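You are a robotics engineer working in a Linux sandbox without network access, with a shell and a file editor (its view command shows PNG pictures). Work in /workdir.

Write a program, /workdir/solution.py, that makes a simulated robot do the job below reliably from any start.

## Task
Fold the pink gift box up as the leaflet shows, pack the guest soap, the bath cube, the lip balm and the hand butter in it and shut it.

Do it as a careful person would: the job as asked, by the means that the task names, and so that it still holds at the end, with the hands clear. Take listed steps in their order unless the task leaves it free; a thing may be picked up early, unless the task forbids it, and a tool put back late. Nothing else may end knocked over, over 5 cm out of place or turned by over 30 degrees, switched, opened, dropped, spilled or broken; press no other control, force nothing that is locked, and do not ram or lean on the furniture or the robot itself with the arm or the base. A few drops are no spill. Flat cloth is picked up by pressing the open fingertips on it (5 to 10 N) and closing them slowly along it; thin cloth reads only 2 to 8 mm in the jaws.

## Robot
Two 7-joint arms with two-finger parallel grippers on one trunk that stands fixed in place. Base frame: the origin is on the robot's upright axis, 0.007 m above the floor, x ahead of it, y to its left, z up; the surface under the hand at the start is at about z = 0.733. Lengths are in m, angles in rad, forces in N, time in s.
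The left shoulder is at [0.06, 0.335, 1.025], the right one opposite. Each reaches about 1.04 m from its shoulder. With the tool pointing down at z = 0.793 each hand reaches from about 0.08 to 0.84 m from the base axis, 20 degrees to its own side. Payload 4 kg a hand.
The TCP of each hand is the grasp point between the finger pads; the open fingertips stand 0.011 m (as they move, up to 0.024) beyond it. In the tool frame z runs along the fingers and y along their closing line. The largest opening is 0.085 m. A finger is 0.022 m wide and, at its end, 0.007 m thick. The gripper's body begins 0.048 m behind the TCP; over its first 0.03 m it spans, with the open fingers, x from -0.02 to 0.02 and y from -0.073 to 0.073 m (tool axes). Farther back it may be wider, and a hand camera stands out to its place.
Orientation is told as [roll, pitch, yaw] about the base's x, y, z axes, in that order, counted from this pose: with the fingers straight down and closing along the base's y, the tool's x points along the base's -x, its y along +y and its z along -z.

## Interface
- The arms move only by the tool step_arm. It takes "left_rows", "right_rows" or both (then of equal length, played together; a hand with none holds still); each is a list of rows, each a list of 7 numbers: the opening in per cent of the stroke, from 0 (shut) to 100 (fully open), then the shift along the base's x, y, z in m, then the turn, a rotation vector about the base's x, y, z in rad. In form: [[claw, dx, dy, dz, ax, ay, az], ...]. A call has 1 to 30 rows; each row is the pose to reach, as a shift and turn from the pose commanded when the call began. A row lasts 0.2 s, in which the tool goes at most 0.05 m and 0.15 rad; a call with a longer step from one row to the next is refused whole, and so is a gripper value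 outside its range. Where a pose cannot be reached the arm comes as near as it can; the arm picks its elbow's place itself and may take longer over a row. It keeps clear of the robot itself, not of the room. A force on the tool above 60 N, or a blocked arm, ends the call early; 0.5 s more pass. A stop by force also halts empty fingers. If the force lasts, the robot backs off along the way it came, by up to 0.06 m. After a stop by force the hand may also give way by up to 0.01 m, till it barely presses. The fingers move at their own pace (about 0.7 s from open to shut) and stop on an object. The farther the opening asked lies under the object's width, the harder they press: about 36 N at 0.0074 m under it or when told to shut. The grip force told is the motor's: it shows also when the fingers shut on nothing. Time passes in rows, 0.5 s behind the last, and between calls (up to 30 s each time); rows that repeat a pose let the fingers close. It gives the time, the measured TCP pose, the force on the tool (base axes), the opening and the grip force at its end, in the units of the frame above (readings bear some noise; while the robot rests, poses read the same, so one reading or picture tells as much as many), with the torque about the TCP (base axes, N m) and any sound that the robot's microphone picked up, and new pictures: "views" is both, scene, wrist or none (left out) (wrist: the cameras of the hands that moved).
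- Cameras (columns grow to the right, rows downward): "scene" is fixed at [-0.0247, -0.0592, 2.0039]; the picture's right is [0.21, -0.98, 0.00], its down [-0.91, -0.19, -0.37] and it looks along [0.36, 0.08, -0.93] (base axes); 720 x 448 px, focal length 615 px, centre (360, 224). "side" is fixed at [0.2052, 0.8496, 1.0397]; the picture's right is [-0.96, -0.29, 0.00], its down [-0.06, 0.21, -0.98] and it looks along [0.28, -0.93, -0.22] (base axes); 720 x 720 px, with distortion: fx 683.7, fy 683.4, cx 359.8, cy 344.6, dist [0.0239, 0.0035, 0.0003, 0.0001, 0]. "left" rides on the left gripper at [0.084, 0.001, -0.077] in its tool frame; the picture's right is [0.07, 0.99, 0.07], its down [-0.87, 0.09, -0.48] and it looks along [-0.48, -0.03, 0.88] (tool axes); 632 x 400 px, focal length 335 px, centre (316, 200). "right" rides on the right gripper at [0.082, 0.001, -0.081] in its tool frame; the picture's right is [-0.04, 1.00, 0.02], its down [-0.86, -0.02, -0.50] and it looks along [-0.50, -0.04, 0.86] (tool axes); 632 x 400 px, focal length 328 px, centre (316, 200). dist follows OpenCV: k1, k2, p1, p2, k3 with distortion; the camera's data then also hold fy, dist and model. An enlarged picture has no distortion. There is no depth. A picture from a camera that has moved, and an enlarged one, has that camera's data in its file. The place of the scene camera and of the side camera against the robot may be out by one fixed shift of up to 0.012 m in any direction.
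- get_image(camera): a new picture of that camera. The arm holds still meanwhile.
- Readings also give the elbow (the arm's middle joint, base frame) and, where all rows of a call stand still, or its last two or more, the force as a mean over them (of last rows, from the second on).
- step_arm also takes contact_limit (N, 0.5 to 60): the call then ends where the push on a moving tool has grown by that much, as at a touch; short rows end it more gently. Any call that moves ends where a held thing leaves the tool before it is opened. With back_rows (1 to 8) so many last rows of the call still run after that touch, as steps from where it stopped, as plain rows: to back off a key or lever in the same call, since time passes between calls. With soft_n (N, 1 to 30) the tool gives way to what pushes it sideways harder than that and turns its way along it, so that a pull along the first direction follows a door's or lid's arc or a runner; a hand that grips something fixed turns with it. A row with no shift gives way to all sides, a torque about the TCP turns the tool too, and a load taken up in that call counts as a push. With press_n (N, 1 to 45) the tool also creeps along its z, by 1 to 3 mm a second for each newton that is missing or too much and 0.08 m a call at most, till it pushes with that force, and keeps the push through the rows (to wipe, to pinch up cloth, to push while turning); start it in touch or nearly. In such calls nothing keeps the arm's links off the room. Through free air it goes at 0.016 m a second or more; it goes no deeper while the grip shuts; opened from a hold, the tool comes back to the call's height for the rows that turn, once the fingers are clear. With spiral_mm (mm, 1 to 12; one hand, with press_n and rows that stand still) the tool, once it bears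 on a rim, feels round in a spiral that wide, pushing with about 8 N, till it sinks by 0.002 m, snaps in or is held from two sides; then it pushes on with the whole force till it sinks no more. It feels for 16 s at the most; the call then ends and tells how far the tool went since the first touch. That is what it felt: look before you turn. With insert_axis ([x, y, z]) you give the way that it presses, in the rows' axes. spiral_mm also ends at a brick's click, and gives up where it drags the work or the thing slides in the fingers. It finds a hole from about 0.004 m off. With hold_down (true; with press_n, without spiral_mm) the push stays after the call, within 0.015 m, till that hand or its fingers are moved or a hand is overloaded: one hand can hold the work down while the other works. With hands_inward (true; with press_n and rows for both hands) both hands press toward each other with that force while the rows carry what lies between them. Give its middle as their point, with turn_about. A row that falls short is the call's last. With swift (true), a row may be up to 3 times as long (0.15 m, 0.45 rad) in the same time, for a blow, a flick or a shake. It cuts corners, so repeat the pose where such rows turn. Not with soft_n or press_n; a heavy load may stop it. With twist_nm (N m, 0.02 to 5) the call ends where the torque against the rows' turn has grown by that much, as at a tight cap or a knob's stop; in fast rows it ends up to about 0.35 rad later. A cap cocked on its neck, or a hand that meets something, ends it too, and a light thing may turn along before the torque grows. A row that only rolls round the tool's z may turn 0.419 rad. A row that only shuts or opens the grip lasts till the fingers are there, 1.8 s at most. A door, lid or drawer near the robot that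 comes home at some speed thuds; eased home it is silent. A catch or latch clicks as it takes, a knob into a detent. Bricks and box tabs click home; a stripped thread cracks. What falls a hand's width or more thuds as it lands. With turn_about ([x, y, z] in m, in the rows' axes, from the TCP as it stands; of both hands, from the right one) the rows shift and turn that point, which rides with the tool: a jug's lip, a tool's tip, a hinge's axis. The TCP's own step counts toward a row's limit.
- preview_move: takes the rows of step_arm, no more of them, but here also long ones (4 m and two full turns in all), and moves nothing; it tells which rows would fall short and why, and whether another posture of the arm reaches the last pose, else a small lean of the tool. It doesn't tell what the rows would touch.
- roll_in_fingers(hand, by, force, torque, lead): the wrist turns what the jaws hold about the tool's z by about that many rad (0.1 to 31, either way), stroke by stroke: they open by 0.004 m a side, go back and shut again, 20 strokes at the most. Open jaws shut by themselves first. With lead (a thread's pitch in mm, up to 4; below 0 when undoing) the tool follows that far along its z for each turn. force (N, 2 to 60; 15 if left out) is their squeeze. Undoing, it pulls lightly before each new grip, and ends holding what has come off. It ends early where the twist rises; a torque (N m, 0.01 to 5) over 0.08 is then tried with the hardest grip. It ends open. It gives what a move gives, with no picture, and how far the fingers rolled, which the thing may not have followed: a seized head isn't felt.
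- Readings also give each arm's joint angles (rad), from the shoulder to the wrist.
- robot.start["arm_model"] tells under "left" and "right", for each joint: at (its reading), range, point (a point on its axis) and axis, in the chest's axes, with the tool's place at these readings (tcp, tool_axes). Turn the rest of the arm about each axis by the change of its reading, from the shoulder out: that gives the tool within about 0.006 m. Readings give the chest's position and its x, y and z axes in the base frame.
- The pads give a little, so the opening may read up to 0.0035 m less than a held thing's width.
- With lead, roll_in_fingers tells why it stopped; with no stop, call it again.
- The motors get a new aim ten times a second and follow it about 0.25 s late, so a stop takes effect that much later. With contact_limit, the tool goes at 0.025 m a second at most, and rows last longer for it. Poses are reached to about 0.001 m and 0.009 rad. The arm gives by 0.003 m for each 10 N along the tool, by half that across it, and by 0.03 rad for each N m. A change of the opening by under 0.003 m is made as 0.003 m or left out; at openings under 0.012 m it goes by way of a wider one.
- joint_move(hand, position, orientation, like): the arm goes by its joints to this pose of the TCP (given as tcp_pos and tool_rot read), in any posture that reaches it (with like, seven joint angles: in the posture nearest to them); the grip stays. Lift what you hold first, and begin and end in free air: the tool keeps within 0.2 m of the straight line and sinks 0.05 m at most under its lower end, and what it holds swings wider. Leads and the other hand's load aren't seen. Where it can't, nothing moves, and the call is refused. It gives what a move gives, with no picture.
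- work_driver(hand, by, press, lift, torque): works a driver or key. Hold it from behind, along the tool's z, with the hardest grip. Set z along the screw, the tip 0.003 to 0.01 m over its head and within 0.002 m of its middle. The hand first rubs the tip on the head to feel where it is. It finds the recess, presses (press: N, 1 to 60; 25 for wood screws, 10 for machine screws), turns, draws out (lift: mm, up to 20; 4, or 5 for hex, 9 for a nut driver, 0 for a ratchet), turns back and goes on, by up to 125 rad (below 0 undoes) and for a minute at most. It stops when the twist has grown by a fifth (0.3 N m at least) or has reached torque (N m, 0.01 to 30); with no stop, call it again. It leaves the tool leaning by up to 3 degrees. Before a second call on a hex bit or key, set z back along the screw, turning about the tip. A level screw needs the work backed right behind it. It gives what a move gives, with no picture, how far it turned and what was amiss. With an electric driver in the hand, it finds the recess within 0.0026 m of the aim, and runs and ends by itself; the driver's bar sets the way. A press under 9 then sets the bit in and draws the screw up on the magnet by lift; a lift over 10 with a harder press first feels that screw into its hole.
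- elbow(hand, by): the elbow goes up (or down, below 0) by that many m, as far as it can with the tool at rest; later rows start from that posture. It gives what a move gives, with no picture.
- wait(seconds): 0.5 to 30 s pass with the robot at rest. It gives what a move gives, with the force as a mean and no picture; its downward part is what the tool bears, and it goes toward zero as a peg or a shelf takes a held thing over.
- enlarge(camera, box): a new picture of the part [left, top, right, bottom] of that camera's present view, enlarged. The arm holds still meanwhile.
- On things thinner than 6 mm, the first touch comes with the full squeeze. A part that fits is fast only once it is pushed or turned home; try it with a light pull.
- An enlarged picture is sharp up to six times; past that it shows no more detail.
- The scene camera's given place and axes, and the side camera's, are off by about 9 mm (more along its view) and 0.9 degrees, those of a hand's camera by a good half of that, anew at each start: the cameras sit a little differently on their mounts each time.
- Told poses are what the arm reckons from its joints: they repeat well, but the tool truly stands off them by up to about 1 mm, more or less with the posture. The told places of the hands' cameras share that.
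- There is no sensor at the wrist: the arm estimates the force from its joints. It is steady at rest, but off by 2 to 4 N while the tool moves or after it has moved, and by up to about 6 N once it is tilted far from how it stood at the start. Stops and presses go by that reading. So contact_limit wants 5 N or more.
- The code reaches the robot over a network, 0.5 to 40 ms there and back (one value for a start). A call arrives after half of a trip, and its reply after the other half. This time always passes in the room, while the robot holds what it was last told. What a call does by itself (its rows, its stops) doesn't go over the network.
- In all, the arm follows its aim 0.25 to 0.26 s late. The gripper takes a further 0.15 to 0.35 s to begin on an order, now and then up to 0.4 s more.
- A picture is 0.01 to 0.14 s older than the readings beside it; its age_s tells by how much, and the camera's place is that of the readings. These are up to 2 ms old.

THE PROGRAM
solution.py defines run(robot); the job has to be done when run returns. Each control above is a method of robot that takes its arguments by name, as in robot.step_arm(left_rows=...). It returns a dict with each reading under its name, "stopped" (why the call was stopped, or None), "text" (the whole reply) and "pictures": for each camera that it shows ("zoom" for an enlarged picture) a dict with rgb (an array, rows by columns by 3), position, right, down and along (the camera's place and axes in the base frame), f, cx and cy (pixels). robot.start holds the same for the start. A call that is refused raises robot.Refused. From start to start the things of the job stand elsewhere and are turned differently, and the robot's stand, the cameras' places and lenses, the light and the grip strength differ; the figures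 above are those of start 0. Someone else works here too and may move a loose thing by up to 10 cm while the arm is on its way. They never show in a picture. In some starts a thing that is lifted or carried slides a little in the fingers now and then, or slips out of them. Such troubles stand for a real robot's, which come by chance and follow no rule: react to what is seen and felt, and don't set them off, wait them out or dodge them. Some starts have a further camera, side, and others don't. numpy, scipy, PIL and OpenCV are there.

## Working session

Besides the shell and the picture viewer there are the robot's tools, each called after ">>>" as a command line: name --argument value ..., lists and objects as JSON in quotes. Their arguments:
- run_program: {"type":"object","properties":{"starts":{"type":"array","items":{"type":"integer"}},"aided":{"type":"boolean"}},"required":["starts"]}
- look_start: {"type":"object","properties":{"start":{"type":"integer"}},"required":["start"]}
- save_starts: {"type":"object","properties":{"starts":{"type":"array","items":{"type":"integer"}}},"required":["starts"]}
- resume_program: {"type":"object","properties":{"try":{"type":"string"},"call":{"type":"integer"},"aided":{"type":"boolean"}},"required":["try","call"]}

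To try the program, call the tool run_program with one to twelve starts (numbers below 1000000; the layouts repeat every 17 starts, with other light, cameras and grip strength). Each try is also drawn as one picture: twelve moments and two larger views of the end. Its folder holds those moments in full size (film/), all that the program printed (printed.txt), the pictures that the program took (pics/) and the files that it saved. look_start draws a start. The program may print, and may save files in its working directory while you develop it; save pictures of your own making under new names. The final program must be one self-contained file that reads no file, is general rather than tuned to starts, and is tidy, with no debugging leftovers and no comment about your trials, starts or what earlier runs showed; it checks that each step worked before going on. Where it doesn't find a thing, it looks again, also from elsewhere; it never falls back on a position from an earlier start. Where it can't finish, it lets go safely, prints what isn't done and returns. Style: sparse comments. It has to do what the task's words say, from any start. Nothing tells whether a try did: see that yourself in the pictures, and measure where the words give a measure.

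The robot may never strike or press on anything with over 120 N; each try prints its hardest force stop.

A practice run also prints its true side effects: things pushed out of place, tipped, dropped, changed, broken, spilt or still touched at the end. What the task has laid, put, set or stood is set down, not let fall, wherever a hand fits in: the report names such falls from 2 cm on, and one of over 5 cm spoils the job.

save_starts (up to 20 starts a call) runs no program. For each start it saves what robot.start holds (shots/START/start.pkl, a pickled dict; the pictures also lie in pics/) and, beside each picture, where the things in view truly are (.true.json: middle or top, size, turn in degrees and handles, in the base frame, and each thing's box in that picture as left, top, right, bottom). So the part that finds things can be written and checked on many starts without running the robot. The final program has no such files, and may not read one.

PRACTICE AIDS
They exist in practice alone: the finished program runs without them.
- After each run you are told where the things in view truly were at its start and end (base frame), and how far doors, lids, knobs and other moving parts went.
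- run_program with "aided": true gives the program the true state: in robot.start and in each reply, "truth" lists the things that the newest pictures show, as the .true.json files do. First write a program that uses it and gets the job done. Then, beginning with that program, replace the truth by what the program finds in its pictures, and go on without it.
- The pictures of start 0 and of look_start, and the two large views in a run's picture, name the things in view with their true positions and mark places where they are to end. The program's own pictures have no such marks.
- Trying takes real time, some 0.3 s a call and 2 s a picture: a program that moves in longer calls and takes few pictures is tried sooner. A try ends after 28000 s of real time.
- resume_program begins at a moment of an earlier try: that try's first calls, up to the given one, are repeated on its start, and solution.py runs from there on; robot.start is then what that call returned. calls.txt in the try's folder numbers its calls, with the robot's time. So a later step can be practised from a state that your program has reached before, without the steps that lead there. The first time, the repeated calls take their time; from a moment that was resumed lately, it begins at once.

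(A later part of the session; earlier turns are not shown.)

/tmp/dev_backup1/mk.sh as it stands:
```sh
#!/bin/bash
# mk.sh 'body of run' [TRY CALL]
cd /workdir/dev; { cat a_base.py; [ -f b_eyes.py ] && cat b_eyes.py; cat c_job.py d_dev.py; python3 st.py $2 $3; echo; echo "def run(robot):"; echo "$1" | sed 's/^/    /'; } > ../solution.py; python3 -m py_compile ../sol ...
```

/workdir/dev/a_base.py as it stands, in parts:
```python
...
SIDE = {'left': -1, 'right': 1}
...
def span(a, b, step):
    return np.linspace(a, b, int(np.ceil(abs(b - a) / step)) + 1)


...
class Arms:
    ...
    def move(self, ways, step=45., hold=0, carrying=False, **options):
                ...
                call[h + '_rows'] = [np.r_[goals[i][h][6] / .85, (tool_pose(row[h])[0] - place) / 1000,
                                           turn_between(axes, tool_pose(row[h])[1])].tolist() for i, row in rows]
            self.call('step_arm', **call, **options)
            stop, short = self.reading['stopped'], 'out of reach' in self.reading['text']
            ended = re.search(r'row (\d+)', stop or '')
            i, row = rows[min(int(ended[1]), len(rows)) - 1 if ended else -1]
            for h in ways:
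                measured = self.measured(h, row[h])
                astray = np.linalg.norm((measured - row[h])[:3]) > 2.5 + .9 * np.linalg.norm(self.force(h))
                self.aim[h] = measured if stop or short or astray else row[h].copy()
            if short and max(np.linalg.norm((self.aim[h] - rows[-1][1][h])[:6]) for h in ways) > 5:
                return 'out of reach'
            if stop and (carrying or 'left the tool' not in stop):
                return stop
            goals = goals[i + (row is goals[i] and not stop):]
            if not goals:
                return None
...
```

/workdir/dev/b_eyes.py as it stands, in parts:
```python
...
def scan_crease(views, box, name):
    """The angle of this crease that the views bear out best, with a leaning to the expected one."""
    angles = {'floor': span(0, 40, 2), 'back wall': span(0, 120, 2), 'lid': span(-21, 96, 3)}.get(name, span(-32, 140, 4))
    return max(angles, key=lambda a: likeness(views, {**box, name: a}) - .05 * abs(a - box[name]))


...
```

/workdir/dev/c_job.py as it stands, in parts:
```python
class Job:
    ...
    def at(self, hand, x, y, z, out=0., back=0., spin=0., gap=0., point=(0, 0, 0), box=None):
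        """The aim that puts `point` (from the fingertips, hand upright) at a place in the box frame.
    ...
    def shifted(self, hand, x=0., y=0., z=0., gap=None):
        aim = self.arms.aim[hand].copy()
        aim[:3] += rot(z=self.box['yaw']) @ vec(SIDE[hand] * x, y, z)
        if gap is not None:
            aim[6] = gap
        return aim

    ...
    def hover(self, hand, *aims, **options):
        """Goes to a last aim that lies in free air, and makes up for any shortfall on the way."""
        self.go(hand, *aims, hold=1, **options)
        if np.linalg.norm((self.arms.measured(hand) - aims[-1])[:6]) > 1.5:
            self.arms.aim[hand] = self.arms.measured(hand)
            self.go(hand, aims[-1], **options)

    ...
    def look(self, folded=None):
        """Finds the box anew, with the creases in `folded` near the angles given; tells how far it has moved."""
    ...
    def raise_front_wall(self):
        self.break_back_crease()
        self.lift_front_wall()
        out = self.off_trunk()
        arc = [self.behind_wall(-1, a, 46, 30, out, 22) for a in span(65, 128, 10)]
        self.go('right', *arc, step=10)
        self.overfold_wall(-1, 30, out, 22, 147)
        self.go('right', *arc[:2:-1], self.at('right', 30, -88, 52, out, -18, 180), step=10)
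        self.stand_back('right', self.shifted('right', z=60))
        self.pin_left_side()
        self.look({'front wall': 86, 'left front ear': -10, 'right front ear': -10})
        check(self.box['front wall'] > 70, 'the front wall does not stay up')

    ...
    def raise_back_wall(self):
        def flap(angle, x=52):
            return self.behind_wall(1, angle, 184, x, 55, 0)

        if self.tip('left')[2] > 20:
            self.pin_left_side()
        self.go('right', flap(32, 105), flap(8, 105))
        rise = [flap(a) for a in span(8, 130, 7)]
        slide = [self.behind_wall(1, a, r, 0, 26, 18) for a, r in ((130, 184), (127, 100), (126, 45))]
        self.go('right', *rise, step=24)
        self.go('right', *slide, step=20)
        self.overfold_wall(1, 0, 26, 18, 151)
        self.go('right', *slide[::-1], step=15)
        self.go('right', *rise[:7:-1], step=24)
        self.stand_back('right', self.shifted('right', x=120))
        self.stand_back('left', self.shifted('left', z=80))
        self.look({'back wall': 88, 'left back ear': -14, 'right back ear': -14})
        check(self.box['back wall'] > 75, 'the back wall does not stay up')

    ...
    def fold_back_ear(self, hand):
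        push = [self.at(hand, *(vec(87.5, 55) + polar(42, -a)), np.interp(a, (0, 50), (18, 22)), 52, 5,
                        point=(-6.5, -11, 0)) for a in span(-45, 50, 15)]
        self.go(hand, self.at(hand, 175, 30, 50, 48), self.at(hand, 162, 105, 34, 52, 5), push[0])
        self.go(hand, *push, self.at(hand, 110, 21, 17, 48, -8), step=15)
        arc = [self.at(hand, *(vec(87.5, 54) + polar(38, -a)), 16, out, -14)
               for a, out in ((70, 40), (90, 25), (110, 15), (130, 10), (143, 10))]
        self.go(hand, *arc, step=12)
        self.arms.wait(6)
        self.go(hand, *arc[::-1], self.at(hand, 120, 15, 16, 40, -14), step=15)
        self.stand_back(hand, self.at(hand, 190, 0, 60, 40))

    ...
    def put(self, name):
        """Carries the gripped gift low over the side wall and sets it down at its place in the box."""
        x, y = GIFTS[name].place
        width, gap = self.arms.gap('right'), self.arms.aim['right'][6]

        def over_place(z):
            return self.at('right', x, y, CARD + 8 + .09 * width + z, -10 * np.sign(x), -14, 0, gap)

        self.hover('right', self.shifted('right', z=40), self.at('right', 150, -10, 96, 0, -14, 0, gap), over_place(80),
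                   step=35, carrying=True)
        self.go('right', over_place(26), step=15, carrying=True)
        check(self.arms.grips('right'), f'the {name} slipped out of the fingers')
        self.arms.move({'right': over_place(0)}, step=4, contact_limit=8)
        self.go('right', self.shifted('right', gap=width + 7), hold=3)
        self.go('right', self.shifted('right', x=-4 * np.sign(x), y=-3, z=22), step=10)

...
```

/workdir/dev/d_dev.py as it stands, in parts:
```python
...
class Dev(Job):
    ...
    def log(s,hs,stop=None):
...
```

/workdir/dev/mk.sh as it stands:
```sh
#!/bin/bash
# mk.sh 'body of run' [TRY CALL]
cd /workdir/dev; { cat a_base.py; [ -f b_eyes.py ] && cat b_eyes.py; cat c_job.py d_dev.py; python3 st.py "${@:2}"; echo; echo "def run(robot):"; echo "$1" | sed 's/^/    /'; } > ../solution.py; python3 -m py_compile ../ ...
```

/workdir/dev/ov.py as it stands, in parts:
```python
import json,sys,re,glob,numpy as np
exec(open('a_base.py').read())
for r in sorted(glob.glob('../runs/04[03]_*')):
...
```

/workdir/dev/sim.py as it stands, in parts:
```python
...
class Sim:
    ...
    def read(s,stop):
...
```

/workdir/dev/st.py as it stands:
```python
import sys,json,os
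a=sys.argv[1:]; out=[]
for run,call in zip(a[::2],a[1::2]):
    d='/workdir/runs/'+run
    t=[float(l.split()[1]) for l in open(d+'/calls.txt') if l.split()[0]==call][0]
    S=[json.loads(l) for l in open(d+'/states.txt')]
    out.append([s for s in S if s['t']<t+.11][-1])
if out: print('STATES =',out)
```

```bash
cd /workdir/dev && python3 - <<'E'
def edit(f,*pairs):
    s=open(f).read()
    for a,b in pairs:
        assert s.count(a)==1,(s.count(a),a); s=s.replace(a,b)
    open(f,'w').write(s)
open('ed.py','w').write('''def edit(f,*pairs):
    s=open(f).read()
    for a,b in pairs:
        assert s.count(a)==1,(s.count(a),a); s=s.replace(a,b)
    open(f,'w').write(s)
''')
edit('a_base.py',("2.5 + .9 * np.linalg","2.5 + 1.6 * np.linalg"))
edit('b_eyes.py',("span(-32, 140, 4)","span(-52, 140, 4)"))
edit('c_job.py',("""        self.look({'front wall': 86, 'left front ear': -10, 'right front ear': -10})""","""        self.box.update({hand + ' front ear': -12. for hand in SIDE})
        self.look({'front wall': 86})"""),
("""        self.look({'back wall': 88, 'left back ear': -14, 'right back ear': -14})""","""        self.box.update({hand + ' back ear': -20. for hand in SIDE})
        self.look({'back wall': 88})"""),
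("26, 18, 151)","26, 18, 150)"),("span(-45, 50, 15)","span(-70, 50, 15)"),("162, 105, 34, 52, 5)","162, 114, 34, 52, 5)"))
E
cat > sm.py <<'E'
import sys,glob,re,numpy as np,collections
for r in sorted(glob.glob(f'../runs/{sys.argv[1]}*')):
    o=[]; F=collections.defaultdict(float); mm=1
    for l in open(r+'/log.txt'):
        w=l.split()
        for m in re.findall(r'F\[(.*?)\]',l): F[w[1]]=max(F[w[1]],np.linalg.norm(np.array(m.split(),float)))
        if 'FAILED' in l: o.append(w[0]+' FAIL '+l.split(']')[-1].strip()[:50])
        elif 'out of reach' in l: o.append(f'{w[0]} {w[1]} OOR')
        elif 'left the tool' in l: o.append(f'{w[0]} {w[1]} LEFT')
        elif 'stopped' in l and w[1] not in ('touch',): o.append(f'{w[0]} {w[1]} stop')
        elif 'SYNC' in l: o.append(f'{w[0]} {w[1]} SYNC')
        if 'heard' in l and 'thud' in l: o.append(f'{w[0]} {w[1]} THUD')
        if w[1]=='LOOK':
            m=float(w[7]); mv=float(w[5]); e=re.search(r'err \[(.*)\]',l); e=np.abs(np.array(e[1].split(','),float)) if e else np.zeros(5)
            if m<.7 or mv>9 or max(e[0],e[1],e[3])>2.5: o.append(f'{w[0]} {w[2]} {w[3]} mv{mv:.0f} m{m} e{e[:2].max():.0f}')
        if w[0]=='PACKED' and 'False' in l: o.append(l.strip())
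    print(r[8:],'; '.join(o),'|',' '.join(f'{k}:{v:.0f}' for k,v in F.items() if v>36))
E
python3 sm.py 043
```

```text
043_start10 91.2 d13 ck_crease mv4 m0.91 e3; 143.9 fold_wall SYNC; 156.5 back_wall SYNC; 280.8 FAIL the left ears do not stay folded; 323.7 FAIL the left ears do not stay folded; 367.4 FAIL the left ears do not stay folded | 
043_start11  | left_side:40
043_start12 94.8 d11 ck_crease mv5 m0.91 e4 | 
043_start13 96.0 d13 ck_crease mv4 m0.86 e3 | 
043_start15 315.2 d27 lift_side mv4 m0.72 e4; 708.3 close_lid SYNC | 
043_start4 81.3 d11 ck_crease mv5 m0.91 e4; 90.9 d12 ront_wall mv10 m0.87 e0; 161.6 d14 back_wall mv18 m0.85 e0; 251.5 FAIL the left ears do not stay folded; 317.6 d27 lift_side mv5 m0.82 e3; 476.3 put stop | 
043_start7 106.6 d15 ck_crease mv5 m0.91 e3; 156.9 fold_wall SYNC; 169.5 back_wall SYNC; 185.0 d19 back_wall mv3 m0.64 e0; 196.0 d21 ront_wall mv1 m0.59 e0; 201.1 d22 ront_wall mv20 m0.85 e0; 296.5 FAIL the left ears do not stay folded; 339.9 FAIL the left ears do not stay folded; 383.7 FAIL the left ears do not stay folded | 
043_start8 113.9 d15 ck_crease mv3 m0.87 e3; 317.8 d28 lift_side mv3 m0.91 e3; 560.0 d58 slide_box mv44 m0.88 e3; 595.9 d60 tuck_flap mv38 m0.88 e2 | left_side:39
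```

```bash
cd /workdir/runs && awk '$1+0>548 && $1+0<604' 043_start8/log.txt | cut -c1-170; echo; awk '$1+0>650' 043_start8/log.txt | cut -c1-150; grep -B1 -A1 "^708.3" 043_start15/log.txt | cut -c1-150;  grep -B3 "^315.2 LOOK" 043_start15/log.txt | cut -c1-150
```

```text
549.3 LOOK d55 ront_wall moved 2 match 0.85
554.6 LOOK d56 ront_wall moved 1 match 0.79
557.8 slide_box Le[-6 3 3]F[-16 -2 5] Lgap6.8 box[106 -5 3 -3 2] fw=91 bw=91
558.8 slide_box box[-15 9 3 10 2]
560.0 slide_box box[-15 9 3 10 2]
560.0 LOOK d58 slide_box moved 44 match 0.88 fw~85 err [2.7, -1.6, 3.4, -1.4, 2.0]
566.6 tuck_flap box[16 -12 1 -11 0] l=-1
567.9 tuck_flap box[16 -12 1 -11 0]
569.9 tuck_flap box[15 -9 1 -10 0] fw=90 bw=89 l=-4 tf=9
575.8 tuck_flap Re[-5 -8 3]F[-7 -11 10] Rrot[-2 2 -3] box[15 1 3 -6 1] l=16 rlG=-25 tf=116
582.3 tuck_flap box[16 3 3 -6 1] fw=88
585.1 tuck_flap Re[-1 1 0]F[-8 2 0] box[18 -7 1 -9 0] l=0 rlG=-11 tf=74
587.6 tuck_flap box[17 -8 1 -10 0] l=3 tf=68
592.4 tuck_flap box[17 -10 1 -11 0] fw=89
593.1 tuck_flap box[17 -10 1 -11 0]
594.2 tuck_flap box[17 -10 1 -11 0]
595.9 tuck_flap box[17 -10 1 -11 0]
595.9 LOOK d60 tuck_flap moved 38 match 0.88 tf~80 rlG~-5 err [0.9, -1.7, 1.4, -1.4, 0.0]
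603.2 fold_wing rlG=144

650.7 LOOK d65 fold_wing moved 1 match 0.71 tf~79 llG~95 err [-2.2, -0.2, 1.4, -0.1, 0.0]
652.9 t_wall_go box[-0 3 1 2 0] rlG=92
654.8 t_wall_go box[-0 3 1 2 0] rlG=91
655.8 t_wall_go box[-0 3 1 2 0]
655.8 LOOK d66 t_wall_go moved 7 match 0.83 tf~79 rlG~98
657.6 right_arm l=3
663.7 hold_box Le[1 1 15]F[-6 -4 31]
664.7 LOOK d67 hold_box moved 2 match 0.76 tf~79 rlG~97
671.4 lower_lid l=22
673.1 lower_lid bw=91
674.1 LOOK d68 lower_lid moved 1 match 0.85 l~20
681.1 ck_lid_in l=57 tf=107
684.0 ck_lid_in l=72
686.1 ck_lid_in Re[-0 1 3]F[2 1 3] l=78 tf=99
688.5 ck_lid_in Re[-1 1 5]F[0 -0 9] l=91 tf=88
706.8 LOOK d69 close_lid moved 1 match 0.93 l~93
689.7 ck_lid_in Re[-1 2 4]F[0 -1 9] l=91 tf=88
708.3 close_lid Le[1 1 12]F[4 -1 -0] SYNC
710.0 LOOK d69 close_lid moved 2 match 0.92 l~93
311.7 lift_side box[-2 -1 20 0 9]
312.6 lift_side row=1 low=14 liw=6 lwt=7
314.1 lift_side low=41 lwt=9
315.2 LOOK d27 lift_side moved 4 match 0.72 low~40 err [-3.7, -2.2, 1.0, -0.5, 0.0]
```

View /workdir/runs/043_start12/film.png

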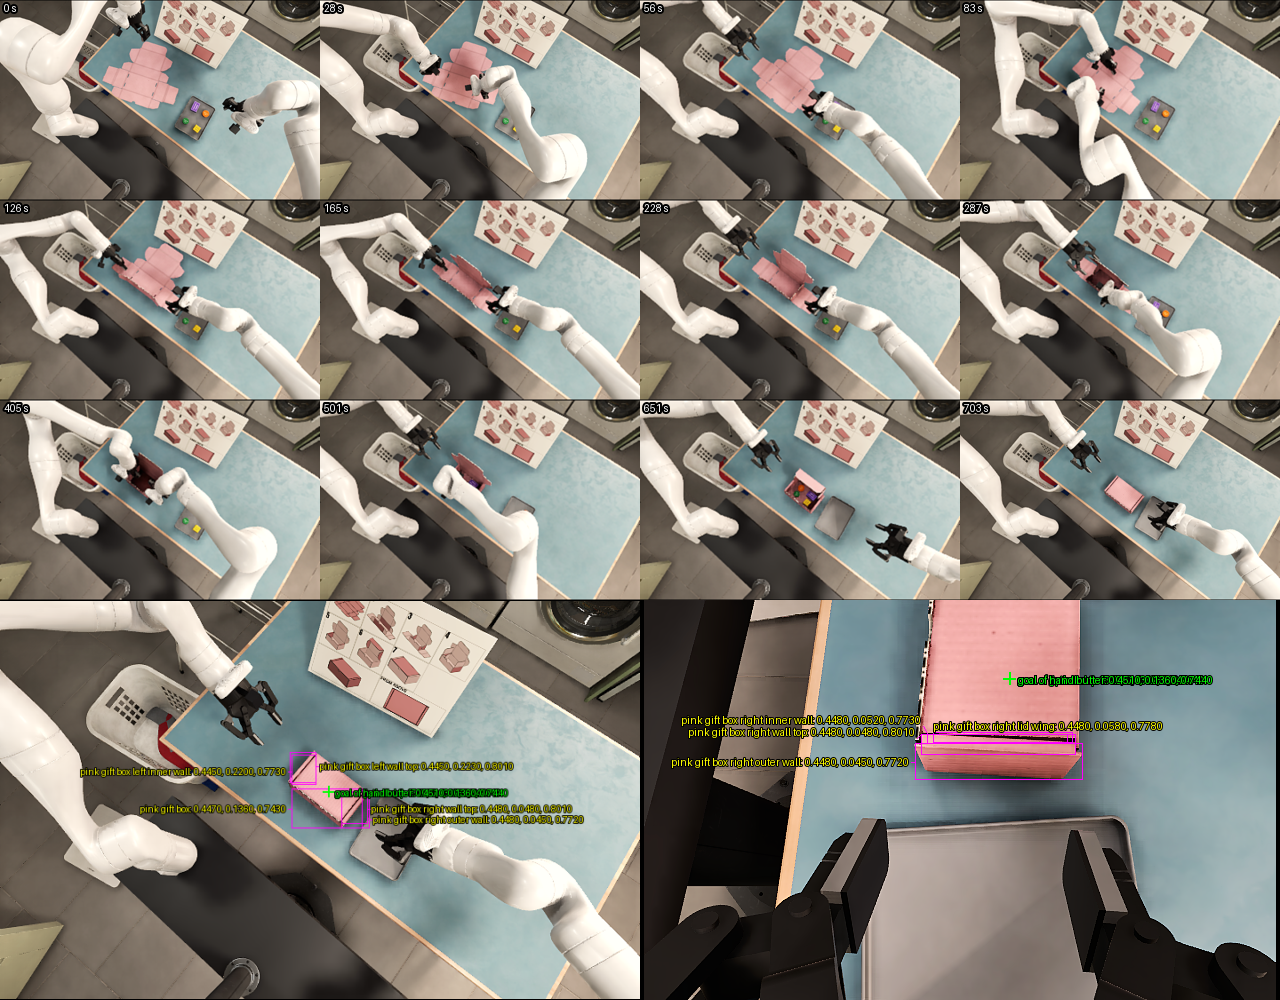

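```bash
cd /workdir/dev && python3 - <<'E'
from ed import edit
edit('c_job.py',("""        self.hover('right', self.shifted('right', z=40), self.at('right', 150, -10, 96, 0, -14, 0, gap), over_place(80),
                   step=35, carrying=True)
""","""        beside = [self.at('right', x, -12, z, 0, -14, 0, gap) for x, z in ((160, 56), (135, 96))]
        self.hover('right', self.shifted('right', z=40), *beside, over_place(80), step=35, carrying=True)
"""))
E
./mk.sh 'Dev(robot).run()'
```

```text
(no output)
```

>>> run_program --starts '[102,103,104,105,107,108,109,111,112,116,118]' --aided true

```text
start 102: the program ran to its end; ended at 784 s after 631 calls; force stops 0; side effects: none; picture: runs/044_start102/film.png
truly, at the start (base frame, m): pink gift box middle [0.401, 0.168, 0.735], turned -143.0 degrees; guest soap middle [0.443, -0.129, 0.747], turned 4.0 degrees; pink gift box inside top [0.404, 0.165, 0.736], turned -143.0 degrees; bath cube middle [0.348, -0.189, 0.749], turned -96.0 degrees; lip balm middle [0.353, -0.122, 0.747], turned -90.0 degrees; hand butter middle [0.437, -0.191, 0.748], turned -90.0 degrees; pink gift box left back ear middle [0.539, 0.171, 0.735], turned to 0.0 degrees (shut 90.0, open 0.0); pink gift box left outer wall middle [0.497, 0.241, 0.735], turned to -0.0 degrees (shut 90.0, open 0.0); pink gift box left wall top middle [0.522, 0.261, 0.735], turned to 0.0 degrees (shut 90.0, open 0.0); pink gift box back wall middle [0.452, 0.102, 0.735], turned to -0.0 degrees (shut 90.0, open 0.0); pink gift box left lid wing middle [0.582, 0.098, 0.735], turned to 0.0 degrees (shut 90.0, open 0.0); pink gift box left inner wall middle [0.548, 0.28, 0.735], turned to 0.0 degrees (shut 90.0, open 0.0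); pink gift box lid middle [0.502, 0.037, 0.735], turned to -0.0 degrees (shut 90.0, open 0.0); pink gift box left front ear middle [0.44, 0.3, 0.735], turned to -0.0 degrees (shut 90.0, open 0.0); leaflet middle [0.766, 0.119, 0.866], turned -100.0 degrees; pink gift box front wall middle [0.351, 0.233, 0.735], turned to 0.0 degrees (shut 90.0, open 0.0)
truly, at the end (base frame, m): pink gift box middle [0.382, 0.193, 0.735], turned -96.0 degrees; guest soap middle [0.412, -0.126, 0.747], turned 3.0 degrees; pink gift box inside top [0.386, 0.193, 0.736], turned -96.0 degrees; bath cube middle [0.348, -0.189, 0.749], turned -96.0 degrees; lip balm middle [0.351, -0.12, 0.747], turned -89.0 degrees; hand butter middle [0.437, -0.191, 0.748], turned -90.0 degrees; pink gift box left lid wing middle [0.447, 0.287, 0.846], turned to 0.1 degrees (shut 90.0, open 0.0); pink gift box right lid wing middle [0.426, 0.087, 0.846], turned to 0.1 degrees (shut 90.0, open 0.0); pink gift box left wall top middle [0.391, 0.28, 0.793], turned to 93.0 degrees (shut 90.0, open 0.0); pink gift box right wall top middle [0.373, 0.106, 0.793], turned to 90.6 degrees (shut 90.0, open 0.0); pink gift box left outer wall middle [0.392, 0.284, 0.764], turned to 89.5 degrees (shut 90.0, open 0.0); pink gift box right outer wall middle [0.373, 0.102, 0.764], turned to 89.5 degrees (shut 90.0, open 0.0); pink gift box left inner wall middle [0.391, 0.276, 0.764], turned to 86.3 degrees (shut 90.0, open 0.0); pink gift box left front ear middle [0.361, 0.283, 0.762], turned to 89.5 degrees (shut 90.0, open 0.0); pink gift box right inner wall middle [0.374, 0.11, 0.764], turned to 88.7 degrees (shut 90.0, open 0.0); pink gift box right front ear middle [0.343, 0.109, 0.762], turned to 89.5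 degrees (shut 90.0, open 0.0)
truly, parts that move: pink gift box left back ear turns from 90 (shut) to 0 (open) degrees: 0 at the start, -32.1 to 155.7 on the way, 89.5 at the end; pink gift box left outer wall turns from 90 (shut) to 0 (open) degrees: -0 at the start, -0.1 to 90.4 on the way, 89.5 at the end; pink gift box left wall top turns from 90 (shut) to 0 (open) degrees: 0 at the start, 0 to 98.2 on the way, 93 at the end; pink gift box back wall turns from 90 (shut) to 0 (open) degrees: -0 at the start, -0 to 150.2 on the way, 89.5 at the end; pink gift box left lid wing turns from 90 (shut) to 0 (open) degrees: 0 at the start, 0 to 0.1 on the way, 0.1 at the end; pink gift box left inner wall turns from 90 (shut) to 0 (open) degrees: 0 at the start, 0 to 100.2 on the way, 86.3 at the end; pink gift box lid turns from 90 (shut) to 0 (open) degrees: -0 at the start, -0.1 to 8.3 on the way, 0.5 at the end; pink gift box left front ear turns from 90 (shut) to 0 (open) degrees: -0 at the start, -26 to 158.5 on the way, 89.5 at the end
478.4 FAILED ['run', 'run', 'pack', 'pick'] the guest soap could not be gripped
576.0 FAILED ['run', 'run', 'pack', 'pick'] the guest soap could not be gripped
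671.0 FAILED ['run', 'run', 'pack', 'pick'] the guest soap could not be gripped
765.3 FAILED ['run', 'run', 'pack', 'pick'] the guest soap could not be gripped
784.0 FAILED ['<module>', 'run', 'run', 'pack'] the guest soap did not get into the box
Not done: packing the guest soap, packing the bath cube, packing the lip balm, packing the hand butter, shutting the box (the guest soap did not get into the box).

start 103: the program ran to its end; ended at 697 s after 459 calls; force stops 0; side effects: none; picture: runs/044_start103/film.png
truly, at the start (base frame, m): pink gift box middle [0.464, 0.179, 0.736], turned -106.0 degrees; guest soap middle [0.473, -0.147, 0.749], turned -16.0 degrees; pink gift box inside top [0.467, 0.178, 0.738], turned -106.0 degrees; bath cube middle [0.357, -0.168, 0.75], turned -116.0 degrees; lip balm middle [0.384, -0.109, 0.748], turned -110.0 degrees; hand butter middle [0.447, -0.203, 0.75], turned -110.0 degrees; pink gift box left outer wall middle [0.496, 0.294, 0.736], turned to -0.0 degrees (shut 90.0, open 0.0); gift tray middle [0.416, -0.155, 0.741], turned -110.0 degrees; pink gift box left wall top middle [0.505, 0.325, 0.736], turned to 0.0 degrees (shut 90.0, open 0.0); pink gift box left back ear middle [0.573, 0.263, 0.736], turned to 0.0 degrees (shut 90.0, open 0.0); pink gift box left front ear middle [0.416, 0.308, 0.736], turned to -0.0 degrees (shut 90.0, open 0.0); pink gift box back wall middle [0.544, 0.156, 0.736], turned to -0.0 degrees (shut 90.0, open 0.0); pink gift box front wall middle [0.384, 0.201, 0.736], turned to 0.0 degrees (shut 90.0, open 0.0); pink gift box left inner wall middle [0.514, 0.356, 0.736], turned to 0.0 degrees (shut 90.0, open 0.0); pink gift box left lid wing middle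 [0.65, 0.23, 0.736], turned to 0.0 degrees (shut 90.0, open 0.0); pink gift box lid middle [0.622, 0.134, 0.736], turned to -0.0 degrees (shut 90.0, open 0.0)
truly, at the end (base frame, m): pink gift box middle [0.451, 0.11, 0.736], turned -88.0 degrees; guest soap middle [0.474, 0.078, 0.748], turned 91.0 degrees; pink gift box inside top [0.455, 0.11, 0.738], turned -88.0 degrees; bath cube middle [0.432, 0.073, 0.75], turned 0.0 degrees; lip balm middle [0.431, 0.149, 0.747], turned -21.0 degrees; hand butter middle [0.474, 0.15, 0.749], turned -19.0 degrees; pink gift box right wall top middle [0.453, 0.022, 0.794], turned to 91.6 degrees (shut 90.0, open 0.0); pink gift box left wall top middle [0.448, 0.198, 0.794], turned to 92.9 degrees (shut 90.0, open 0.0); pink gift box right outer wall middle [0.453, 0.019, 0.766], turned to 89.5 degrees (shut 90.0, open 0.0); pink gift box left outer wall middle [0.448, 0.201, 0.766], turned to 89.5 degrees (shut 90.0, open 0.0); pink gift box right lid wing middle [0.454, 0.032, 0.771], turned to 93.1 degrees (shut 90.0, open 0.0); pink gift box right front ear middle [0.423, 0.021, 0.764], turned to 89.5 degrees (shut 90.0, open 0.0); pink gift box right inner wall middle [0.453, 0.026, 0.766], turned to 87.7 degrees (shut 90.0, open 0.0); pink gift box left front ear middle [0.417, 0.197, 0.764], turned to 89.5 degrees (shut 90.0, open 0.0); pink gift box left lid wing middle [0.449, 0.186, 0.771], turned to 98.3 degrees (shut 90.0, open 0.0); pink gift box left inner wall middle [0.448, 0.194, 0.765], turned to 86.4 degrees (shut 90.0, open 0.0)
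truly, parts that move: pink gift box left outer wall turns from 90 (shut) to 0 (open) degrees: -0 at the start, -0.1 to 90.4 on the way, 89.5 at the end; pink gift box left wall top turns from 90 (shut) to 0 (open) degrees: 0 at the start, 0 to 98.1 on the way, 92.9 at the end; pink gift box left back ear turns from 90 (shut) to 0 (open) degrees: 0 at the start, -40.2 to 153.5 on the way, 89.5 at the end; pink gift box left front ear turns from 90 (shut) to 0 (open) degrees: -0 at the start, -27.4 to 160 on the way, 89.5 at the end; pink gift box back wall turns from 90 (shut) to 0 (open) degrees: -0 at the start, -0 to 151.8 on the way, 91.1 at the end; pink gift box front wall turns from 90 (shut) to 0 (open) degrees: 0 at the start, 0 to 146.2 on the way, 89.3 at the end; pink gift box left inner wall turns from 90 (shut) to 0 (open) degrees: 0 at the start, 0 to 109.2 on the way, 86.4 at the end; pink gift box left lid wing turns from 90 (shut) to 0 (open) degrees: 0 at the start, 0 to 166.2 on the way, 98.3 at the end
The box is folded, packed and shut.

start 104: the program ran to its end; ended at 693 s after 470 calls; force stops 0; side effects: none; picture: runs/044_start104/film.png
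truly, at the start (base frame, m): pink gift box middle [0.387, 0.213, 0.742], turned -94.0 degrees; guest soap middle [0.43, -0.135, 0.756], turned 8.0 degrees; pink gift box inside top [0.391, 0.213, 0.744], turned -94.0 degrees; bath cube middle [0.343, -0.202, 0.756], turned 123.0 degrees; lip balm middle [0.336, -0.135, 0.754], turned -86.0 degrees; hand butter middle [0.441, -0.213, 0.755], turned -3.0 degrees; pink gift box back wall middle [0.47, 0.207, 0.742], turned to -0.0 degrees (shut 90.0, open 0.0); pink gift box lid middle [0.551, 0.202, 0.742], turned to -0.0 degrees (shut 90.0, open 0.0); pink gift box left lid wing middle [0.559, 0.302, 0.742], turned to 0.0 degrees (shut 90.0, open 0.0); pink gift box left back ear middle [0.476, 0.318, 0.742], turned to 0.0 degrees (shut 90.0, open 0.0); pink gift box right lid wing middle [0.545, 0.101, 0.742], turned to 0.0 degrees (shut 90.0, open 0.0); pink gift box right back ear middle [0.461, 0.097, 0.742], turned to 0.0 degrees (shut 90.0, open 0.0); pink gift box tuck flap middle [0.629, 0.196, 0.742], turned to -0.0 degrees (shut 90.0, open 0.0); pink gift box left outer wall middle [0.396, 0.333, 0.742], turned to -0.0 degrees (shut 90.0, open 0.0); pink gift box right outer wall middle [0.379, 0.094, 0.742], turned to -0.0 degrees (shut 90.0, open 0.0); gift tray middle [0.383, -0.168, 0.747], turned -86.0 degrees
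truly, at the end (base frame, m): pink gift box middle [0.448, 0.111, 0.742], turned -89.0 degrees; guest soap middle [0.47, 0.077, 0.755], turned 89.0 degrees; pink gift box inside top [0.452, 0.111, 0.744], turned -89.0 degrees; bath cube middle [0.429, 0.072, 0.755], turned 179.0 degrees; lip balm middle [0.429, 0.149, 0.753], turned -9.0 degrees; hand butter middle [0.473, 0.149, 0.754], turned 78.0 degrees; pink gift box left wall top middle [0.447, 0.198, 0.801], turned to 88.6 degrees (shut 90.0, open 0.0); pink gift box right wall top middle [0.449, 0.023, 0.801], turned to 88.7 degrees (shut 90.0, open 0.0); pink gift box left outer wall middle [0.447, 0.202, 0.772], turned to 89.5 degrees (shut 90.0, open 0.0); pink gift box right outer wall middle [0.449, 0.02, 0.772], turned to 89.5 degrees (shut 90.0, open 0.0); pink gift box left lid wing middle [0.448, 0.188, 0.777], turned to 95.4 degrees (shut 90.0, open 0.0); pink gift box left front ear middle [0.417, 0.198, 0.77], turned to 89.5 degrees (shut 90.0, open 0.0); pink gift box left inner wall middle [0.447, 0.195, 0.772], turned to 90.7 degrees (shut 90.0, open 0.0); pink gift box right lid wing middle [0.45, 0.032, 0.777], turned to 92.3 degrees (shut 90.0, open 0.0); pink gift box right inner wall middle [0.449, 0.027, 0.772], turned to 90.6 degrees (shut 90.0, open 0.0); pink gift box right front ear middle [0.419, 0.023, 0.77], turned to 89.5 degrees (shut 90.0, open 0.0)
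truly, parts that move: pink gift box back wall turns from 90 (shut) to 0 (open) degrees: -0 at the start, -0 to 153.3 on the way, 91.1 at the end; pink gift box lid turns from 90 (shut) to 0 (open) degrees: -0 at the start, -3.2 to 91.3 on the way, 91.3 at the end; pink gift box left lid wing turns from 90 (shut) to 0 (open) degrees: 0 at the start, 0 to 161.4 on the way, 95.4 at the end; pink gift box left back ear turns from 90 (shut) to 0 (open) degrees: 0 at the start, -47.7 to 157 on the way, 89.5 at the end; pink gift box right lid wing turns from 90 (shut) to 0 (open) degrees: 0 at the start, -9.7 to 160.9 on the way, 92.3 at the end; pink gift box right back ear turns from 90 (shut) to 0 (open) degrees: 0 at the start, -47.7 to 157 on the way, 89.5 at the end; pink gift box tuck flap turns from 90 (shut) to 0 (open) degrees: -0 at the start, -0 to 121.9 on the way, 88.3 at the end; pink gift box left outer wall turns from 90 (shut) to 0 (open) degrees: -0 at the start, -0.1 to 90.4 on the way, 89.5 at the end
The box is folded, packed and shut.

start 105: the program ran to its end; ended at 726 s after 500 calls; force stops 0; side effects: none; picture: runs/044_start105/film.png
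truly, at the start (base frame, m): pink gift box middle [0.373, 0.164, 0.744], turned -39.0 degrees; guest soap middle [0.397, -0.187, 0.757], turned -8.0 degrees; pink gift box inside top [0.376, 0.167, 0.746], turned -39.0 degrees; bath cube middle [0.281, -0.23, 0.758], turned -108.0 degrees; lip balm middle [0.302, -0.161, 0.756], turned -102.0 degrees; hand butter middle [0.378, -0.253, 0.758], turned -102.0 degrees; pink gift box right outer wall middle [0.467, 0.088, 0.744], turned to -0.0 degrees (shut 90.0, open 0.0); pink gift box right wall top middle [0.492, 0.068, 0.744], turned to 0.0 degrees (shut 90.0, open 0.0); pink gift box right back ear middle [0.511, 0.158, 0.744], turned to 0.0 degrees (shut 90.0, open 0.0); pink gift box right front ear middle [0.408, 0.031, 0.744], turned to -0.0 degrees (shut 90.0, open 0.0); pink gift box right inner wall middle [0.517, 0.048, 0.744], turned to 0.0 degrees (shut 90.0, open 0.0); pink gift box back wall middle [0.426, 0.229, 0.744], turned to -0.0 degrees (shut 90.0, open 0.0); gift tray middle [0.34, -0.206, 0.749], turned -102.0 degrees; pink gift box front wall middle [0.321, 0.1, 0.744], turned to 0.0 degrees (shut 90.0, open 0.0); pink gift box right lid wing middle [0.555, 0.229, 0.744], turned to 0.0 degrees (shut 90.0, open 0.0); pink gift box lid middle [0.477, 0.292, 0.744], turned to -0.0 degrees (shut 90.0, open 0.0)
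truly, at the end (base frame, m): pink gift box middle [0.447, 0.108, 0.744], turned -89.0 degrees; guest soap middle [0.47, 0.075, 0.756], turned 89.0 degrees; pink gift box inside top [0.451, 0.108, 0.746], turned -89.0 degrees; bath cube middle [0.428, 0.071, 0.757], turned 0.0 degrees; lip balm middle [0.428, 0.144, 0.755], turned -22.0 degrees; hand butter middle [0.47, 0.146, 0.756], turned -22.0 degrees; pink gift box right wall top middle [0.449, 0.02, 0.803], turned to 86.7 degrees (shut 90.0, open 0.0); pink gift box left wall top middle [0.445, 0.195, 0.802], turned to 92.8 degrees (shut 90.0, open 0.0); pink gift box right outer wall middle [0.449, 0.017, 0.774], turned to 89.5 degrees (shut 90.0, open 0.0); pink gift box left outer wall middle [0.445, 0.199, 0.774], turned to 89.5 degrees (shut 90.0, open 0.0); pink gift box right lid wing middle [0.449, 0.029, 0.779], turned to 92.2 degrees (shut 90.0, open 0.0); pink gift box right inner wall middle [0.449, 0.024, 0.774], turned to 92.6 degrees (shut 90.0, open 0.0); pink gift box right front ear middle [0.418, 0.019, 0.772], turned to 89.5 degrees (shut 90.0, open 0.0); pink gift box left lid wing middle [0.446, 0.185, 0.779], turned to 95.1 degrees (shut 90.0, open 0.0); pink gift box left inner wall middle [0.445, 0.191, 0.774], turned to 86.5 degrees (shut 90.0, open 0.0); pink gift box left front ear middle [0.415, 0.195, 0.772], turned to 89.5 degrees (shut 90.0, open 0.0)
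truly, parts that move: pink gift box right outer wall turns from 90 (shut) to 0 (open) degrees: -0 at the start, -0 to 90.5 on the way, 89.5 at the end; pink gift box right wall top turns from 90 (shut) to 0 (open) degrees: 0 at the start, 0 to 98.7 on the way, 86.7 at the end; pink gift box right back ear turns from 90 (shut) to 0 (open) degrees: 0 at the start, -53.8 to 158.3 on the way, 89.5 at the end; pink gift box right front ear turns from 90 (shut) to 0 (open) degrees: -0 at the start, -30.1 to 158.9 on the way, 89.5 at the end; pink gift box right inner wall turns from 90 (shut) to 0 (open) degrees: 0 at the start, -0.1 to 104.6 on the way, 92.6 at the end; pink gift box back wall turns from 90 (shut) to 0 (open) degrees: -0 at the start, -0 to 154.9 on the way, 91.1 at the end; pink gift box front wall turns from 90 (shut) to 0 (open) degrees: 0 at the start, 0 to 147.6 on the way, 89.3 at the end; pink gift box right lid wing turns from 90 (shut) to 0 (open) degrees: 0 at the start, -16.8 to 161.9 on the way, 92.2 at the end
The box is folded, packed and shut.

start 107: the program ran to its end; ended at 216 s after 144 calls; force stops 0; side effects: none; picture: runs/044_start107/film.png
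truly, at the start (base frame, m): pink gift box middle [0.489, 0.091, 0.741], turned -42.0 degrees; guest soap middle [0.477, -0.267, 0.753], turned 9.0 degrees; pink gift box inside top [0.492, 0.094, 0.742], turned -42.0 degrees; bath cube middle [0.376, -0.353, 0.754], turned -150.0 degrees; lip balm middle [0.379, -0.269, 0.753], turned -85.0 degrees; hand butter middle [0.492, -0.328, 0.755], turned 161.0 degrees; pink gift box front wall middle [0.434, 0.03, 0.741], turned to 0.0 degrees (shut 90.0, open 0.0); gift tray middle [0.428, -0.3, 0.745], turned -85.0 degrees; pink gift box left front ear middle [0.352, 0.104, 0.741], turned to -0.0 degrees (shut 90.0, open 0.0); pink gift box left outer wall middle [0.4, 0.171, 0.741], turned to -0.0 degrees (shut 90.0, open 0.0); pink gift box right front ear middle [0.518, -0.044, 0.741], turned to -0.0 degrees (shut 90.0, open 0.0); pink gift box left wall top middle [0.375, 0.193, 0.741], turned to 0.0 degrees (shut 90.0, open 0.0); pink gift box left inner wall middle [0.352, 0.214, 0.741], turned to 0.0 degrees (shut 90.0, open 0.0); pink gift box right outer wall middle [0.579, 0.011, 0.741], turned to -0.0 degrees (shut 90.0, open 0.0); pink gift box back wall middle [0.545, 0.153, 0.741], turned to -0.0 degrees (shut 90.0, open 0.0); pink gift box left back ear middle [0.461, 0.226, 0.741], turned to 0.0 degrees (shut 90.0, open 0.0)
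truly, at the end (base frame, m): pink gift box middle [0.465, 0.127, 0.755], turned -73.0 degrees; guest soap middle [0.477, -0.267, 0.753], turned 9.0 degrees; pink gift box inside top [0.469, 0.129, 0.755], turned -73.0 degrees; bath cube middle [0.376, -0.353, 0.754], turned -150.0 degrees; lip balm middle [0.379, -0.269, 0.753], turned -85.0 degrees; hand butter middle [0.492, -0.328, 0.755], turned 161.0 degrees; pink gift box right front ear middle [0.445, 0.007, 0.797], turned to -17.3 degrees (shut 90.0, open 0.0); pink gift box left front ear middle [0.383, 0.218, 0.797], turned to -17.3 degrees (shut 90.0, open 0.0); pink gift box left inner wall middle [0.413, 0.304, 0.756], turned to 0.3 degrees (shut 90.0, open 0.0); pink gift box left wall top middle [0.422, 0.274, 0.755], turned to 1.3 degrees (shut 90.0, open 0.0); pink gift box right inner wall middle [0.517, -0.049, 0.755], turned to -0.0 degrees (shut 90.0, open 0.0); pink gift box right wall top middle [0.508, -0.019, 0.755], turned to 0.2 degrees (shut 90.0, open 0.0); pink gift box left outer wall middle [0.431, 0.243, 0.755], turned to -0.0 degrees (shut 90.0, open 0.0); pink gift box right outer wall middle [0.499, 0.012, 0.755], turned to -0.0 degrees (shut 90.0, open 0.0); pink gift box left back ear middle [0.51, 0.257, 0.741], turned to 0.1 degrees (shut 90.0, open 0.0); pink gift box front wall middle [0.421, 0.114, 0.797], turned to 87.6 degrees (shut 90.0, open 0.0)
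truly, parts that move: pink gift box front wall turns from 90 (shut) to 0 (open) degrees: 0 at the start, 0 to 148.5 on the way, 87.6 at the end; pink gift box left front ear turns from 90 (shut) to 0 (open) degrees: -0 at the start, -34.9 to -0 on the way, -17.3 at the end; pink gift box left outer wall turns from 90 (shut) to 0 (open) degrees: -0 at the start, -0.1 to 0.9 on the way, -0 at the end; pink gift box right front ear turns from 90 (shut) to 0 (open) degrees: -0 at the start, -34.9 to 0.1 on the way, -17.3 at the end; pink gift box left wall top turns from 90 (shut) to 0 (open) degrees: 0 at the start, -0.4 to 1.3 on the way, 1.3 at the end; pink gift box left inner wall turns from 90 (shut) to 0 (open) degrees: 0 at the start, 0 to 0.4 on the way, 0.3 at the end; pink gift box right outer wall turns from 90 (shut) to 0 (open) degrees: -0 at the start, -0 to 0.7 on the way, -0 at the end; pink gift box back wall turns from 90 (shut) to 0 (open) degrees: -0 at the start, -0.3 to 39.7 on the way, 14.8 at the end
161.1 FAILED ['raise_back_wall'] an arm was stopped: out of reach
183.1 FAILED ['raise_back_wall'] an arm was stopped: out of reach
203.6 FAILED ['raise_back_wall'] an arm was stopped: out of reach
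Not done: folding the box, packing the guest soap, packing the bath cube, packing the lip balm, packing the hand butter, shutting the box (an arm was stopped: out of reach).

start 108: the program ran to its end; ended at 695 s after 473 calls; force stops 0; side effects: none; picture: runs/044_start108/film.png
truly, at the start (base frame, m): pink gift box middle [0.412, 0.363, 0.749], turned -58.0 degrees; guest soap middle [0.44, -0.006, 0.762], turned 6.0 degrees; pink gift box inside top [0.415, 0.365, 0.751], turned -58.0 degrees; bath cube middle [0.345, -0.067, 0.764], turned -94.0 degrees; lip balm middle [0.347, -0.004, 0.761], turned -88.0 degrees; hand butter middle [0.437, -0.066, 0.763], turned -88.0 degrees; gift tray middle [0.392, -0.034, 0.754], turned -88.0 degrees; pink gift box front wall middle [0.342, 0.319, 0.749], turned to 0.0 degrees (shut 90.0, open 0.0); pink gift box back wall middle [0.482, 0.407, 0.749], turned to -0.0 degrees (shut 90.0, open 0.0); pink gift box left outer wall middle [0.348, 0.465, 0.749], turned to -0.0 degrees (shut 90.0, open 0.0); pink gift box right outer wall middle [0.476, 0.261, 0.749], turned to -0.0 degrees (shut 90.0, open 0.0); pink gift box left front ear middle [0.284, 0.414, 0.749], turned to -0.0 degrees (shut 90.0, open 0.0); pink gift box left back ear middle [0.422, 0.5, 0.749], turned to 0.0 degrees (shut 90.0, open 0.0); pink gift box right front ear middle [0.402, 0.225, 0.749], turned to -0.0 degrees (shut 90.0, open 0.0); pink gift box right back ear middle [0.54, 0.312, 0.749], turned to 0.0 degrees (shut 90.0, open 0.0); pink gift box left wall top middle [0.331, 0.492, 0.749], turned to 0.0 degrees (shut 90.0, open 0.0)
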